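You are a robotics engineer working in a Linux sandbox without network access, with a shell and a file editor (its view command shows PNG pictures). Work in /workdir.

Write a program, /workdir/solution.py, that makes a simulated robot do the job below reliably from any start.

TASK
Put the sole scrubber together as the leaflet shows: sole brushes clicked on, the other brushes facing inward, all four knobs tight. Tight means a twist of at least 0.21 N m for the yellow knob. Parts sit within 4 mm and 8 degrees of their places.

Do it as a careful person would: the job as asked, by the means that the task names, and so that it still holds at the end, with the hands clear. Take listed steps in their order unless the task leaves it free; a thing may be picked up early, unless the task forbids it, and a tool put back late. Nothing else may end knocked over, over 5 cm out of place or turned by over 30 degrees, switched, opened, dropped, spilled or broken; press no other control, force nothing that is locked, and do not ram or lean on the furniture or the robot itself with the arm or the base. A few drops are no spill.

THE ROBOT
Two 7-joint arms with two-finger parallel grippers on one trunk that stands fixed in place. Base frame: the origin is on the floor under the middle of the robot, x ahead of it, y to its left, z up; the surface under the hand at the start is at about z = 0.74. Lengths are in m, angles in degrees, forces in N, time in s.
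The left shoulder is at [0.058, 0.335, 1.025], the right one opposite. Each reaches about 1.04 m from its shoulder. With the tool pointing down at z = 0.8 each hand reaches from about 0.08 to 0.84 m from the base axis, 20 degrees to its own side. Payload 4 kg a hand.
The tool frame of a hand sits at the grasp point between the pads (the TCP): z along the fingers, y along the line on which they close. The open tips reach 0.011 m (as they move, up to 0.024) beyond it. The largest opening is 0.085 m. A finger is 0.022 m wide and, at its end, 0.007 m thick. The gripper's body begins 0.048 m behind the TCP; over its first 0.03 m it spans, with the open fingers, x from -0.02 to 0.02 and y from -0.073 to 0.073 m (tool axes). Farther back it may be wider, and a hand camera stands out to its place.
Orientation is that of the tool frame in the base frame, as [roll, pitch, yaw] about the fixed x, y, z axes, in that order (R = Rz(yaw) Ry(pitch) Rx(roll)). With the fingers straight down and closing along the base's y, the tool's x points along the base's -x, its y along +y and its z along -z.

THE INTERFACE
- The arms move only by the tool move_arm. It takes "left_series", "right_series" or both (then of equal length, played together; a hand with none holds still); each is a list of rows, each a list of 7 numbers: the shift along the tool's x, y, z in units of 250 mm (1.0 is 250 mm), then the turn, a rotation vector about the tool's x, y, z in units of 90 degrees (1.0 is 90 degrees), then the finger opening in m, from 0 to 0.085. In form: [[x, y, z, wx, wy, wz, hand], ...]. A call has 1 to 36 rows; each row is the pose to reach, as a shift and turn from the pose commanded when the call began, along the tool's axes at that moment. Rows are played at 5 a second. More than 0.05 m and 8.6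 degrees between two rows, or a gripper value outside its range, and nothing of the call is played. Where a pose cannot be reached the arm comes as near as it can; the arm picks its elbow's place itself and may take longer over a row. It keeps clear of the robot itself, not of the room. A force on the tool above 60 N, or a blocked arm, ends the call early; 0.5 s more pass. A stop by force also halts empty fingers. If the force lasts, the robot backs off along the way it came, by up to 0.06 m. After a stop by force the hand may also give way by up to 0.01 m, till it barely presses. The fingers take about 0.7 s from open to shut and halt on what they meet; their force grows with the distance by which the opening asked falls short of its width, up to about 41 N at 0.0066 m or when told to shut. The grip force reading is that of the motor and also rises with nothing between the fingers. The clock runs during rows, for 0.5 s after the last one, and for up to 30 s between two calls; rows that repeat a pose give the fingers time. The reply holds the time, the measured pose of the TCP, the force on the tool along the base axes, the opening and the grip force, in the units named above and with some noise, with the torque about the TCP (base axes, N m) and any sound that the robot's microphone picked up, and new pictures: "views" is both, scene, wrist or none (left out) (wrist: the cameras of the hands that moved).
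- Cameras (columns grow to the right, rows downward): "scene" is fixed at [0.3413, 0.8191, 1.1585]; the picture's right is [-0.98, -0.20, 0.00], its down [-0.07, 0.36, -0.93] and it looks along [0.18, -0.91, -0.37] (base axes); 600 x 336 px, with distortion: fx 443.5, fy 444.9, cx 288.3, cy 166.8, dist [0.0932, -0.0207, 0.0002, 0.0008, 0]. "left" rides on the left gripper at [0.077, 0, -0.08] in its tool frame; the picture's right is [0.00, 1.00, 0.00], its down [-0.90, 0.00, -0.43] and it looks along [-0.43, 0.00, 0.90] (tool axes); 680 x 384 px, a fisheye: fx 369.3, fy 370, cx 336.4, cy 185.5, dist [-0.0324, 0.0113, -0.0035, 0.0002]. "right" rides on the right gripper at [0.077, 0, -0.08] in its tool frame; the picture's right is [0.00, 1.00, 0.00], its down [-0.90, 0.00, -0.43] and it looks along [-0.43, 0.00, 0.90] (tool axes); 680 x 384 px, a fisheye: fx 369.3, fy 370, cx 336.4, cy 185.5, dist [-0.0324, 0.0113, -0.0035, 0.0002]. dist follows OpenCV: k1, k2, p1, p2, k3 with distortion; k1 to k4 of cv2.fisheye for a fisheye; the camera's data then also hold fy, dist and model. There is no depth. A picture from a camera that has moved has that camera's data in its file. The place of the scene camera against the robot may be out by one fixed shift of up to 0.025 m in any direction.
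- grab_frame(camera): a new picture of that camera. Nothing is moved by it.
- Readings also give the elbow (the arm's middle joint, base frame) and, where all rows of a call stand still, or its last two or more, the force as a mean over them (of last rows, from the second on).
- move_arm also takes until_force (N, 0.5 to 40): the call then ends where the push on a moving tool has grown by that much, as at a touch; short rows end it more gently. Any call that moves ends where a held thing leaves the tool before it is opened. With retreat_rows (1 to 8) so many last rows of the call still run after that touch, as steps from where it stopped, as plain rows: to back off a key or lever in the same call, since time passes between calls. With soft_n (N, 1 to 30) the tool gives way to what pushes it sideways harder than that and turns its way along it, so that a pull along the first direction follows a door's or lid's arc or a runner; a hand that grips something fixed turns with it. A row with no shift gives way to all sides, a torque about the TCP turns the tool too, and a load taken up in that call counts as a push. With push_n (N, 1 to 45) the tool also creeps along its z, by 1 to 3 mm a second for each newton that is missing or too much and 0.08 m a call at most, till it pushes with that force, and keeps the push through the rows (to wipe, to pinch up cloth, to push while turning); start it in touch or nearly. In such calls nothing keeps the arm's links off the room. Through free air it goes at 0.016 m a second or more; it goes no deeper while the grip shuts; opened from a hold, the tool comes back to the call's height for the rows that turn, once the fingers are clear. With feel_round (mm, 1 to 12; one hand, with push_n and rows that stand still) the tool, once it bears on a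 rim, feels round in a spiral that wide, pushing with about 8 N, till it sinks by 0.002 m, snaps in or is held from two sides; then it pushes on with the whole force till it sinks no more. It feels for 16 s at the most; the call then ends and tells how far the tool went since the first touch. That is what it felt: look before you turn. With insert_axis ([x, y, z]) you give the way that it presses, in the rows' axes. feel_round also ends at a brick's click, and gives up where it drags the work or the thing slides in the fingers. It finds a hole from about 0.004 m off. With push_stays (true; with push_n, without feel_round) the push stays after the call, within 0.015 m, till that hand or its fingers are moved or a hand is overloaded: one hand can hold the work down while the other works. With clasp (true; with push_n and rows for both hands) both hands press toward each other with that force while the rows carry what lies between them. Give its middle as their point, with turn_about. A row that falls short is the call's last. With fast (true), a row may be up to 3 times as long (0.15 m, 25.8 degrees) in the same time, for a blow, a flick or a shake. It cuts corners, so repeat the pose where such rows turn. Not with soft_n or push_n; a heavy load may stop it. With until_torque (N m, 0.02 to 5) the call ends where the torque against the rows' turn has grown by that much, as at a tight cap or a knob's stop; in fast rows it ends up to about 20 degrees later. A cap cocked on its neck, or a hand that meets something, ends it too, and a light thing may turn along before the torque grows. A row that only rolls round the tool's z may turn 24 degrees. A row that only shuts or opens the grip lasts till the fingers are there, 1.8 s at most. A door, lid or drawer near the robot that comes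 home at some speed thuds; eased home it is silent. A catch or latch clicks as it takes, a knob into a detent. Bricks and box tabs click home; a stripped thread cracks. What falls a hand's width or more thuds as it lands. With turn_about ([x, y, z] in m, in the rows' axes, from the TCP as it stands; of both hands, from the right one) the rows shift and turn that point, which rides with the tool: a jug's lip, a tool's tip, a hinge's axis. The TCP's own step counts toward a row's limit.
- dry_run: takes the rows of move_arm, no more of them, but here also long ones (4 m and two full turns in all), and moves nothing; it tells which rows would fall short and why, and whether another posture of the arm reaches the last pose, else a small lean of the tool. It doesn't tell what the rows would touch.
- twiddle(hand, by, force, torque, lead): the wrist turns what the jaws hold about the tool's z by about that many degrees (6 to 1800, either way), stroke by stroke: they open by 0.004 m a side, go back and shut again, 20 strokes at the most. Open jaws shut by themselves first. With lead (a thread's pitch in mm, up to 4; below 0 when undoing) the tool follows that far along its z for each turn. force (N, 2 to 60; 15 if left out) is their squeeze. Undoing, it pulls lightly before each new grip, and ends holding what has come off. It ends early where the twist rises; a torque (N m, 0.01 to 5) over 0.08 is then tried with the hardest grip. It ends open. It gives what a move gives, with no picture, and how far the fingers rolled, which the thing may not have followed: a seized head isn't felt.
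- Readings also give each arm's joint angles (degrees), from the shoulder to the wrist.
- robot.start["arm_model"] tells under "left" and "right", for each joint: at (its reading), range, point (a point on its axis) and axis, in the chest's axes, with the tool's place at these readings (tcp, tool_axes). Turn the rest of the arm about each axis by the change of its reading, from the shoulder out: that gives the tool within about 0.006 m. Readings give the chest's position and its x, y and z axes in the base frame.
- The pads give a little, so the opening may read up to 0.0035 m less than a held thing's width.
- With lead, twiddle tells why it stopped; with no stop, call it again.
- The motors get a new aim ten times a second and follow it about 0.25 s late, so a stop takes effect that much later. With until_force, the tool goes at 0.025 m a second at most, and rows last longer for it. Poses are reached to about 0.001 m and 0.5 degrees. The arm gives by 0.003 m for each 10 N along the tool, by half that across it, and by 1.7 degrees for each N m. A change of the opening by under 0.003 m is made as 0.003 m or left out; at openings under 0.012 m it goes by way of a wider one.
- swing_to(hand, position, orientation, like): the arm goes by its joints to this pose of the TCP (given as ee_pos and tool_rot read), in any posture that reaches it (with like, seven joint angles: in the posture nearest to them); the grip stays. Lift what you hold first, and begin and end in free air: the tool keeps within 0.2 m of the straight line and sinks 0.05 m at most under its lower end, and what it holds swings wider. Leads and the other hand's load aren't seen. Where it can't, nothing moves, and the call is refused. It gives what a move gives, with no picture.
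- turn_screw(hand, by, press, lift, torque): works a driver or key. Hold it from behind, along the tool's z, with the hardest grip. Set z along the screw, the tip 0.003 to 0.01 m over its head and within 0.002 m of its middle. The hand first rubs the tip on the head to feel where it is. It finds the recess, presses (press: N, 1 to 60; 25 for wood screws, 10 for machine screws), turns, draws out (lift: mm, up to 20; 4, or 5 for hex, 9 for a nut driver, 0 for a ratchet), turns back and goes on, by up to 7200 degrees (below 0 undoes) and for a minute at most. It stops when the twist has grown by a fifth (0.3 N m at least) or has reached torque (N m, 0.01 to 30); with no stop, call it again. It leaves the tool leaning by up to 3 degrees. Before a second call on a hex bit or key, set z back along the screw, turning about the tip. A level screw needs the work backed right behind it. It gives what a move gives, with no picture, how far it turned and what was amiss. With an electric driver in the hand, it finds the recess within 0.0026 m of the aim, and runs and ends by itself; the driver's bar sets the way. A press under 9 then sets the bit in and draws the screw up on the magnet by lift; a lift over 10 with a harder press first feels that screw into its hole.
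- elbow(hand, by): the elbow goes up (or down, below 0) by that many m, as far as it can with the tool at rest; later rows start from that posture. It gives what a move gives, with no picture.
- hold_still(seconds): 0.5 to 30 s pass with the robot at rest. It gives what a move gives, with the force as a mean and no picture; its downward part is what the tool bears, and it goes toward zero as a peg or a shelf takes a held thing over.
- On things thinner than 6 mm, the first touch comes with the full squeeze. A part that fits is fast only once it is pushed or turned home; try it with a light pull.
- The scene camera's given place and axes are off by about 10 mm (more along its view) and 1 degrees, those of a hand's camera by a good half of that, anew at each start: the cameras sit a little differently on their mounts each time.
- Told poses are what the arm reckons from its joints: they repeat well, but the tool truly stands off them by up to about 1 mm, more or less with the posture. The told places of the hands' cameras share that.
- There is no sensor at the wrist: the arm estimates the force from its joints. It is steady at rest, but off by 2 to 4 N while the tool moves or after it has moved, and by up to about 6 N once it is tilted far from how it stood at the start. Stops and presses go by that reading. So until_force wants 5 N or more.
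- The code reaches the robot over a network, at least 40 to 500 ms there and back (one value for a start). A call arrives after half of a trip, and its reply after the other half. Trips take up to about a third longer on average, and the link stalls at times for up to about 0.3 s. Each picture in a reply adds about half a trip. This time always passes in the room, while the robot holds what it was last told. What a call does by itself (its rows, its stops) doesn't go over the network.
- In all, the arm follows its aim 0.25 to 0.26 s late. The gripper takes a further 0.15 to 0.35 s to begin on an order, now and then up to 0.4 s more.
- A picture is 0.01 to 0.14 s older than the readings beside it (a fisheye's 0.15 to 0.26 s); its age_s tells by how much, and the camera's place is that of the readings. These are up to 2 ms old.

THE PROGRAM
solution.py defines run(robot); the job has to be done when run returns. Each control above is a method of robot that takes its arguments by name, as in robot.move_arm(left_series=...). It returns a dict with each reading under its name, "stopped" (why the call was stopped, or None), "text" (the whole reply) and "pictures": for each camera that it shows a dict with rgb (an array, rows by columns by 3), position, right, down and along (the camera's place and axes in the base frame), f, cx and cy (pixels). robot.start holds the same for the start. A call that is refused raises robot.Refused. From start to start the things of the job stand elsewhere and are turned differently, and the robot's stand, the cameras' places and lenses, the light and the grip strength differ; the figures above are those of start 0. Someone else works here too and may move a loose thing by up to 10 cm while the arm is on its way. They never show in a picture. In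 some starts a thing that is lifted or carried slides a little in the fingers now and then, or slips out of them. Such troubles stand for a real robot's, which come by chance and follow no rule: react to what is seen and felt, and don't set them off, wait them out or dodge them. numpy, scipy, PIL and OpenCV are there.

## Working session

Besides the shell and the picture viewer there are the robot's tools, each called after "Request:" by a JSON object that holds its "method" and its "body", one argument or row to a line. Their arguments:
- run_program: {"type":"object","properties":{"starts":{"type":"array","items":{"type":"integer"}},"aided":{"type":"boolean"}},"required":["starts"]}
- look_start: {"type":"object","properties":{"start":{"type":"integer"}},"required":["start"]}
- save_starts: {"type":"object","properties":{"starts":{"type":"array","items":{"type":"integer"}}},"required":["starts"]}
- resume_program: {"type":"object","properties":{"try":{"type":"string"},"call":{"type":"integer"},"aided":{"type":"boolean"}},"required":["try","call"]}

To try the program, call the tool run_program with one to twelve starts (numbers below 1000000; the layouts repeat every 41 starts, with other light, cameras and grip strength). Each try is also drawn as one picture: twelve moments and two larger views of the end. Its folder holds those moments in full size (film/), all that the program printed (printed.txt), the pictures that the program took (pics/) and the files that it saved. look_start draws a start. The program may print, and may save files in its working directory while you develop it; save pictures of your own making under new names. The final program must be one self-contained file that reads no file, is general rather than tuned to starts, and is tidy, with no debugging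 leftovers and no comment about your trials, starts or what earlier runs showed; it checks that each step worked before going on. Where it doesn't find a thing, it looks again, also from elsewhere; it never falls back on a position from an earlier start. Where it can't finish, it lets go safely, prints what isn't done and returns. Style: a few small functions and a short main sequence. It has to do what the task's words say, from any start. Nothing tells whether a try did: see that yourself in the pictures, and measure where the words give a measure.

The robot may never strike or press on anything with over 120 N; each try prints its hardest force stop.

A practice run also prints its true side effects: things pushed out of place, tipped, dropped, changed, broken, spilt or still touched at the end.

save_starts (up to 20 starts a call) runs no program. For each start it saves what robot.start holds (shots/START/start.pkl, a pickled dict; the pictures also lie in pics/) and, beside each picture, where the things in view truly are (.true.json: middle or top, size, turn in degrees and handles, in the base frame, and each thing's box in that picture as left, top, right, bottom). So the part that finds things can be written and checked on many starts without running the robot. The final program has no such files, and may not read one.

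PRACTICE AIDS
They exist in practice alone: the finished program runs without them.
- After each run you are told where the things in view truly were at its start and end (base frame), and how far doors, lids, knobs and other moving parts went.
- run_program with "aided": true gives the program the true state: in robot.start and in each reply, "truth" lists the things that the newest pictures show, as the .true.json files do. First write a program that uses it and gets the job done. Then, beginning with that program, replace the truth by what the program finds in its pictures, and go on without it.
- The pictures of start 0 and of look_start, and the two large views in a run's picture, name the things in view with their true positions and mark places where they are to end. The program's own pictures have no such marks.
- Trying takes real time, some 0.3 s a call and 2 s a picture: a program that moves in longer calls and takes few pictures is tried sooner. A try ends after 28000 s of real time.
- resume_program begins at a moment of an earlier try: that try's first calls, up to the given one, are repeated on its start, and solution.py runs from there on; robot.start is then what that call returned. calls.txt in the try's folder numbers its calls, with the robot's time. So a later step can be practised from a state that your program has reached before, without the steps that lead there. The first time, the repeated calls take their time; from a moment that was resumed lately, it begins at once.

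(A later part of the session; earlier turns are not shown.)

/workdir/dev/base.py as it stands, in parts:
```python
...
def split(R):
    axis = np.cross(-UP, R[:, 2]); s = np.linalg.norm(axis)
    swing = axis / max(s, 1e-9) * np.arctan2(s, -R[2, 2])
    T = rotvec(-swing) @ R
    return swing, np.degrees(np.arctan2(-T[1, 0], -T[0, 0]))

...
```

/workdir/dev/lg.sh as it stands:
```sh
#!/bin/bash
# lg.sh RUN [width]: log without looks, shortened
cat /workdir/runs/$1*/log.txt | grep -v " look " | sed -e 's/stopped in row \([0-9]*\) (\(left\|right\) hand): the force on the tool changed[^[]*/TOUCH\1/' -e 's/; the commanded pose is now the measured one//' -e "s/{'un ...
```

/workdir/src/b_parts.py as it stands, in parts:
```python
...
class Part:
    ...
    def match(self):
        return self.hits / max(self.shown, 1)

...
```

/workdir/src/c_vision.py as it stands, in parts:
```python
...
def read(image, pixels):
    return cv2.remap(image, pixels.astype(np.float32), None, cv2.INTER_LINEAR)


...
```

```bash
cd /workdir && cat runs/031_start15/log.txt | awk '/mount toe/{f=1} f' | sed -n '20,60p' | sed -e 's/stopped in row \([0-9]*\) (\(left\|right\) hand): the force on the tool changed[^[]*/TOUCH\1/' -e 's/  */ /g' | cut -c1-120 | grep -v swing; cat runs/031_start4/log.txt | awk '/mount toe/{f=1} f' | sed -n '20,34p' | sed -e 's/stopped in row \([0-9]*\) (\(left\|right\) hand): the force on the tool changed[^[]*/TOUCH\1/' -e 's/  */ /g' | cut -c1-120
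```

```text
 303 slide_on right
 305 #152 move_ r {'until_force': 6} [0.6962, -0.1066, 0.8383] [-180, 20, -102] w 0.0318 F [-3, -2, 0] TOUCH11
 305 SLID toe brush True [-0.1 0.6 2.2] turn 0.2
 305 finish_step toe brush right
 306 #153 move_ r [0.6962, -0.1066, 0.8383] [-180, 20, -102] w 0.0407 F [-2, -2, 0] 
 309 #154 move_ r [0.6917, -0.1271, 0.8947] [-180, 20, -102] w 0.0407 F [-1, -3, 1] 
 309 #155 look r pic33
 310 #156 move_ r [0.692, -0.1264, 0.9544] [-180, 20, -102] w 0.0407 F [-1, -2, 0] 
 310 fill_next_seat
 310 CHOSE sleeve [0.459 0.056 0.759] left p0 left p0 cost 1.9
 310 pick sleeve
 313 #157 move_ l [0.3598, 0.4999, 1.1003] [-180, 0, 30] w 0.0303 F [1, 0, 0] 
 322 #160 look l pic34
 322 CHECK sleeve moved 0.5 -1.0,-0.2,0.5 y0 t0 m1.00/12 
 324 #161 move_ l [0.4595, 0.0564, 0.8808] [-180, 0, -90] w 0.0303 F [1, 0, 0] 
 325 #162 move_ l [0.4591, 0.0553, 0.8396] [-180, 0, -90] w 0.0303 F [0, 1, 0] 
 325 #163 look l pic35
 325 CHECK sleeve moved 0.4 -0.9,0.2,0.5 y0 t0 m1.00/12 
 326 #164 move_ l [0.4592, 0.0567, 0.8242] [-180, 0, -90] w 0.0303 F [-1, 0, 0] 
 329 #165 move_ l {'until_force': 6} [0.4591, 0.0563, 0.7854] [-180, 0, -90] w 0.0303 F [0, 0, 0] 
 330 #166 move_ l [0.4591, 0.0562, 0.7855] [-180, 0, -90] w 0.02 F [0, 0, 0] 
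 332 #167 move_ l [0.4589, 0.0559, 0.9027] [-180, 0, -90] w 0.02 F [0, 0, -1] 
 334 #168 move_ l [0.4595, 0.0562, 0.9753] [-180, 0, -90] w 0.02 F [0, -1, -1] 
 334 mount sleeve
 335 #170 look l pic36
 335 CHECK base moved 1.4 -0.6,-0.5,0.0 y-0 t0 m0.95/119 
 337 #171 move_ l [0.5793, 0.0508, 0.9026] [-180, 0, -102] w 0.02 F [0, 0, -1] 
 338 #172 move_ l [0.5802, 0.0503, 0.9035] [180, 0, -103] w 0.02 F [0, 0, -1] 
 338 #173 look l pic37
 338 INHAND before 0.0,0.3,-0.5 y0 t0 m1.00/12 
 338 CHECK base moved 0.1 -0.6,-0.4,0.0 y-0 t0 m0.94/117 
 339 #174 move_ l [0.5806, 0.0511, 0.8995] [-180, 0, -102] w 0.02 F [0, 0, 0] 
 339 slide_on left
 345 #175 move_ l {'until_force': 6} [0.5809, 0.0503, 0.7994] [-180, 0, -102] w 0.02 F [0, 0, 1] TOUCH28
 345 SLID sleeve True [ 0.6 -0.4 -0.1] turn 0.3
 345 finish_step sleeve left
 347 #176 move_ l [0.5809, 0.0503, 0.7994] [-180, 0, -102] w 0.0289 F [0, 0, 1] 
 348 #177 move_ l [0.5805, 0.0504, 0.8801] [-180, 0, -102] w 0.0289 F [0, -2, -1] 
 534 slide_on right
 537 #208 move_ r {'until_force': 6} [0.7413, -0.062, 0.8413] [-180, 42, -89] w 0.032 F [0, -1, 0] TOUCH10
 537 SLID toe brush True [0.6 0.8 3.8] turn 0.4
 537 finish_step toe brush right
 539 #209 move_ r [0.7412, -0.0626, 0.8413] [-180, 42, -89] w 0.0412 F [0, -1, 0] 
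 541 #210 move_ r [0.7415, -0.1031, 0.8858] [-180, 42, -89] w 0.0412 F [0, 0, -1] 
 541 #211 look r pic53
 543 #212 move_ r [0.7409, -0.1029, 0.9544] [-180, 42, -89] w 0.0412 F [0, 0, 1] 
 543 fill_next_seat
 543 CHOSE sleeve [ 0.554 -0.202 0.759] right p0 right p0 cost 1.9
 543 pick sleeve
 546 #213 move_ r [0.7408, -0.103, 0.9538] [-180, 42, -89] w 0.03 F [0, -1, 0] 
 549 #214 swing r [0.5534, -0.2019, 0.953] [180, 0, -60] w 0.03 F [1, -1, -1] 
 549 #215 look r pic54
 549 CHECK sleeve moved 0.2 -0.3,0.4,0.5 y0 t0 m1.00/12 
```

```bash
cd /workdir && dev/lg.sh 031_start23 150 | awk '$1>=328' | head -24; tail -3 runs/031_start23/calls.txt | cut -c1-400; grep -h -B3 -A3 REFUSED runs/02[0-8]*/log.txt | cut -c1-120 | head -30
```

```text
 base [ 0.681 -0.072 0.792] 0.5,0.1,0.0 y0 t0 m0.98/1613 
 holder [0.614 0.167 0.75 ] nan,nan,nan ynan tnan m0.90/355 
 side brush [ 0.778 -0.238 0.76 ] 0.7,-0.6,0.0 y-0 t-1 m0.86/589 
 side brush [ 0.82 -0.368 0.76 ] 1.7,-1.3,0.0 y0 t-1 m0.84/286 
 knob [0.527 0.111 0.75 ] 0.4,-0.5,0.0 y1 t0 m1.00/315 
 knob [0.514 0.017 0.75 ] 0.1,0.2,0.0 y-0 t0 m1.00/300 
 knob [0.501 0.196 0.75 ] 0.3,-0.6,0.0 y-5 t0 m1.00/154 
 knob [ 0.512 -0.205 0.75 ] 0.4,-0.3,0.0 y-3 t0 m1.00/153 
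 black sole brush [0.75 0.187 0.756] 0.6,-0.1,0.0 y-0 t0 m0.93/410 
 black sole brush [0.733 0.102 0.756] 0.7,-0.5,0.0 y0 t0 m0.81/668 
 cream sole brush [0.709 0.253 0.756] -0.3,-0.0,0.0 y-0 t0 m0.85/308 
 sleeve [0.599 0.085 0.759] 0.9,-0.4,0.5 y0 t0 m1.00/80 
 sleeve [ 0.83 -0.045 0.759] 0.6,-0.5,0.5 y0 t0 m1.00/72 
 sleeve [0.477 0.108 0.759] 0.8,-0.9,0.5 y0 t0 m1.00/60 
 sleeve [ 0.668 -0.223 0.759] 0.6,-0.4,0.5 y0 t0 m0.96/48 
 toe brush [0.586 0.209 0.776] 1.6,0.4,-0.9 y-1 t1 m0.94/755 
 ODD red toe brush [0.588, 0.211, 0.77] yaw 112.0 tilt 42
 328 #146 r [0.4771, -0.0222, 0.956] [180, -30, 90] w 0.032 F [-2, 2, 0] 
 328 relocate toe brush base
 328 pick toe brush
 332 #147 l [0.3601, 0.4999, 1.1] [180, 0, 30] w 0.0424 F [-1, 0, 0] 
 337 #148 swing r [0.3603, -0.5005, 1.1] [180, 0, -30] w 0.032 F [0, 0, 0] 
 354 #149 swing l [0.6091, 0.27, 0.9678] [136, -15, -54] w 0.0424 F [0, 0, 3] 
 354 CHECK toe brush moved 0.6 1.2,-0.0,-0.9 y-1 t1 m0.95/126 
156 364.4 s move_arm
157 366.3 s move_arm
158 368.2 s move_arm
```

```bash
cd /workdir && dev/lg.sh 031_start6 170 | awk '$1>=490' | grep -v "swing\|CHECK base" | awk 'NR<=24 || /sleeve|SLID|TROUB|ODD/' | grep -v "^ *[0-9]* #" | head -70
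```

```text
 base [ 0.635 -0.017 0.792] -0.5,-0.7,0.0 y-0 t0 m0.98/1772 
 holder [0.516 0.155 0.75 ] nan,nan,nan ynan tnan m0.00/0 
 side brush [ 0.717 -0.222 0.76 ] -0.8,0.1,0.0 y0 t-1 m0.95/652 
 side brush [ 0.534 -0.299 0.76 ] 0.1,-0.1,0.0 y-0 t-1 m0.96/484 
 toe brush [0.516 0.165 0.786] 0.6,1.6,4.0 y0 t0 m0.87/379 
 knob [ 0.601 -0.179 0.75 ] -0.4,-0.0,0.0 y-1 t0 m1.00/260 
 knob [ 0.423 -0.054 0.75 ] -1.0,0.1,0.0 y-1 t0 m1.00/251 
 knob [ 0.802 -0.074 0.75 ] -0.1,-0.3,0.0 y2 t0 m1.00/293 
 knob [0.429 0.167 0.75 ] -0.1,-0.7,0.0 y-1 t0 m1.00/234 
 black sole brush [0.68 0.215 0.756] 0.3,-0.2,0.0 y-0 t0 m0.91/432 
 black sole brush [0.717 0.149 0.756] -0.1,-0.4,0.0 y-0 t0 m0.85/561 
 cream sole brush [0.705 0.283 0.756] -1.1,0.3,0.0 y-0 t0 m0.93/261 
 sleeve [ 0.481 -0.054 0.759] 0.2,-0.7,0.5 y0 t0 m1.00/72 
 sleeve [0.456 0.038 0.759] -0.0,-0.6,0.5 y0 t0 m1.00/72 
 sleeve [0.476 0.117 0.759] -0.2,0.2,0.5 y0 t0 m1.00/60 
 sleeve [ 0.518 -0.191 0.759] 0.4,-0.4,0.5 y0 t0 m1.00/33
 base [ 0.636 -0.017 0.792] -0.2,-0.5,0.0 y-0 t0 m0.94/3052 
 holder [0.516 0.155 0.75 ] nan,nan,nan ynan tnan m0.00/0 
 side brush [ 0.718 -0.222 0.76 ] 0.1,0.3,0.0 y0 t-1 m0.91/1299 
 side brush [ 0.535 -0.3 0.76 ] 0.3,-0.3,0.0 y-0 t-1 m0.86/1286 
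 toe brush [0.515 0.164 0.786] 0.4,0.9,4.0 y1 t0 m0.76/816 
 knob [ 0.802 -0.074 0.75 ] 0.1,-0.1,0.0 y0 t0 m1.00/475 
 knob [0.429 0.167 0.75 ] -0.3,-0.6,0.0 y-1 t0 m1.00/383 
 knob [ 0.601 -0.179 0.75 ] -0.0,0.1,0.0 y-1 t0 m0.97/557 
 sleeve [0.456 0.038 0.759] 0.0,-0.6,0.5 y0 t0 m1.00/108 
 sleeve [0.475 0.117 0.759] -0.5,0.1,0.5 y0 t0 m0.98/86 
 sleeve [ 0.518 -0.191 0.759] 0.1,-0.3,0.5 y0 t0 m0.94/94 
 sleeve [ 0.481 -0.054 0.759] 0.3,-0.7,0.5 y0 t0 m0.94/108
 494 mount sleeve
 498 TROUBLE the sleeve slipped out of the fingers
 sleeve [0.476 0.117 0.759] -0.3,0.4,0.5 y0 t0 m1.00/96
 598 CHOSE sleeve [0.476 0.117 0.759] right p0 right p0 cost 2.2
 598 pick sleeve
 631 CHECK sleeve moved 0.3 -0.1,0.2,0.5 y0 t0 m1.00/12 
 634 CHECK sleeve moved 0.2 -0.2,0.0,0.5 y0 t0 m1.00/12 
 643 mount sleeve
 684 SLID sleeve False [-0.6 -0.8 38.3] turn 1.6
 724 SLID sleeve False [ 0.7 1.3 36.8] turn 0.5
 755 SLID sleeve False [-0.4 2.6 36.9] turn 1.4
 787 SLID sleeve False [ 0. 2.9 36.7] turn 1.0
 790 TROUBLE the sleeve does not go into its place
 sleeve [0.465 0.021 0.759] -0.4,-0.4,0.5 y0 t0 m1.00/108
 948 TROUBLE the fingers did not close on the sleeve as they should
 sleeve [0.465 0.021 0.759] -0.2,-0.2,0.5 y0 t0 m1.00/108
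 1046 CHOSE sleeve [0.465 0.021 0.759] right p0 right p0 cost 2.0
 1046 pick sleeve
 1080 CHECK sleeve moved 0.5 -0.7,-0.5,0.5 y0 t0 m1.00/12 
 1083 CHECK sleeve moved 0.2 -0.6,-0.6,0.5 y0 t0 m1.00/12 
 1092 mount sleeve
 1123 SLID sleeve False [-0.2 -0.1 17.9] turn 1.2
 1163 SLID sleeve False [ 0.5 0.4 18.2] turn 0.8
 1204 SLID sleeve False [-0.1 0.2 18.3] turn 1.0
 1244 SLID sleeve False [-0.9 -0.1 18.1] turn 0.7
 1248 TROUBLE the sleeve does not go into its place
```

```bash
cd /workdir && for f in runs/0*/log.txt; do python3 - "$f" <<'EOF'
import sys,re
L=open(sys.argv[1]).read().split('\n'); 
picks=0
for i,l in enumerate(L):
    if re.match(r'\s*\d+ pick ',l): picks+=1; kind=l.split('pick')[1]; t0=int(l.split()[0]); i0=i
    if 'TROUBLE' in l and 'slip' in l:
        prev=[x for x in L[i0:i] if '#' in x and 'look' not in x]
        # calls since the grasp
        ws=[float(re.search(r' w ([\d.]+)',x).group(1)) for x in prev]
        print(sys.argv[1][5:-8],'pick#',picks,kind,'|',re.sub(r'\s+',' ',prev[-1])[:75],'| prev',re.search(r'\[.*?\]',prev[-2]).group(0))
print(sys.argv[1][5:-8],'picks',picks,file=sys.stderr)
EOF
done 2>/tmp/picks.txt; awk '$3>3{printf "%s:%s ",$1,$3}' /tmp/picks.txt
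```

```text
030_start4 pick# 3  black sole brush |  232 #95 move_ l [0.7613, 0.1451, 0.8864] [180, -10, -1] w 0.0156 F [2, -1, | prev [0.761, 0.145, 0.7677]
030_start6 pick# 3  black sole brush |  158 #73 move_ l [0.7173, 0.1479, 0.8743] [180, 0, 8] w 0.0156 F [0, -1, -1 | prev [0.7174, 0.148, 0.767]
031_start4 pick# 1  cream sole brush |  161 #52 move_ l [0.735, 0.2659, 0.9587] [-180, 0, -3] w 0.0164 F [0, 0, 3] | prev [0.7442, 0.2653, 0.8847]
031_start6 pick# 9  sleeve |  498 #231 swing r [0.6632, -0.1202, 0.9778] [180, 0, -77] w 0.0085 F [-2, - | prev [0.5191, -0.1934, 0.9743]
020_start0:11 021_start21:4 023_start0:8 023_start21:12 024_start1:15 024_start10:5 024_start11:19 024_start13:16 024_start14:19 024_start24:15 024_start29:30 024_start3:16 024_start5:22 024_start9:16 027_start12:8 027_start16:8 027_start2:8 027_start8:8 028_start23:15 028_start7:12 029_start23:5 030_start15:15 030_start23:17 030_start4:4 030_start6:4 031_start15:14 031_start23:6 031_start4:15 031_start6:11 
```

```bash
cd /workdir && for f in runs/02[0-8]*/log.txt; do grep -H -B4 -E "TROUBLE.*(slip|left|lost|fell|hold|gone)|left the tool|held thing" $f | grep -E "#|TROUBLE" | tail -n 40 | sed -e 's/runs.//' -e 's/.log.txt.//' -e 's/  */ /g' | grep -B1 -E "left the tool|held thing" | cut -c1-125; done | head -50; grep -h TROUBLE runs/02[0-8]*/log.txt | sed 's/ *[0-9]* TROUBLE//' | sort | uniq -c
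```

```text
023_start0 425 #199 move_ l [0.4259, 0.2951, 0.9752] [180, 0, 0] w 0.0208 F [-2, 2, -1] 
023_start0 429 #200 swing l [0.6047, 0.1039, 0.9765] [-180, 0, -88] w 0.0072 F [-3, 0, 2] stopped (left hand): the held thing
023_start0 429 TROUBLE the swing of the left arm was stopped: stopped (left hand): the held thing left the tool; the commande
024_start1 203 #85 move_ l [0.6582, 0.1981, 0.7664] [180, 0, 1] w 0.028 F [-1, 1, 0] 
024_start1 205 #86 move_ l [0.6588, 0.1986, 0.8844] [180, 0, 1] w 0.0164 F [-1, 0, -1] stopped in row 6 (left hand): the held
024_start1 205 TROUBLE the left arm was stopped: stopped in row 6 (left hand): the held thing left the tool; the commanded po
024_start11 359 #135 move_ l [0.7142, 0.1512, 0.7662] [180, 0, -6] w 0.0281 F [-3, -2, 3] 
024_start11 360 #136 move_ l [0.7141, 0.1509, 0.8623] [180, 0, -6] w 0.0156 F [0, -1, 1] stopped in row 5 (left hand): the he
024_start11 360 TROUBLE the left arm was stopped: stopped in row 5 (left hand): the held thing left the tool; the commanded p
024_start14 365 #135 move_ l [0.7379, 0.3206, 0.8849] [-180, -10, 0] w 0.0281 F [1, -2, -1] 
024_start14 367 #136 move_ l [0.7374, 0.3194, 0.8076] [180, -10, 0] w 0.0156 F [1, -2, 0] stopped in row 4 (left hand): the h
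024_start14 367 TROUBLE the left arm was stopped: stopped in row 4 (left hand): the held thing left the tool; the commanded p
024_start24 398 #148 move_ r [0.6279, -0.3434, 0.7845] [-180, 0, 0] w 0.0201 F [2, 1, 1] 
024_start24 399 #149 move_ r [0.6273, -0.3431, 0.8791] [-180, 0, 0] w 0.0088 F [0, 1, 0] stopped in row 5 (right hand): the h
024_start24 399 TROUBLE the right arm was stopped: stopped in row 5 (right hand): the held thing left the tool; the commanded
--
024_start24 703 #278 move_ r [0.7642, -0.2781, 0.7738] [-180, -10, 12] w 0.05 F [2, 0, 1] 
024_start24 705 #279 move_ r [0.7639, -0.2787, 0.8906] [-180, -10, 12] w 0.0381 F [0, 0, -1] stopped in row 6 (right hand): t
024_start24 705 TROUBLE the right arm was stopped: stopped in row 6 (right hand): the held thing left the tool; the commanded
      7  a finger landed on something by the toe brush
      1  a sleeve is not in sight
      3  no black sole brush can be gripped where it is
      1  no cream sole brush can be gripped where it is
      1  swing_to was refused: it found no way there; nothing moved
      1  the black sole brush does not go into its place
      2  the black sole brush is not in the fingers as it should be
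      2  the black sole brush is not where it was
      1  the fingers did not close on the toe brush as they should
      2  the fingers landed on something by the black sole brush
      3  the fingers met something by the knob
      1  the knob is not in the fingers as it should be
      1  the left arm did not get there: None
      1  the left arm was stopped: stopped in row 4 (left hand): the held thing left the tool; the commanded pose is now the measured one
      1  the left arm was stopped: stopped in row 5 (left hand): the held thing left the tool; the commanded pose is now the measured one
      1  the left arm was stopped: stopped in row 6 (left hand): the held thing left the tool; the commanded pose is now the measured one
      1  the right arm was stopped: stopped in row 5 (right hand): the held thing left the tool; the commanded pose is now the measured one
      1  the right arm was stopped: stopped in row 6 (right hand): the held thing left the tool; the commanded pose is now the measured one
      1  the side brush is not in the fingers as it should be
      9  the sleeve does not go into its place
      2  the sleeve is not in the fingers as it should be
      1  the swing of the left arm was stopped: stopped (left hand): the held thing left the tool; the commanded pose is now the measured one
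      1  the toe brush does not go into its place
      1  the toe brush is not in the fingers as it should be
      2  the toe brush is not where it was
      1  the toe brush sits askew
      2  there is no room to put the black sole brush down
      8  there is no room to put the knob down
```

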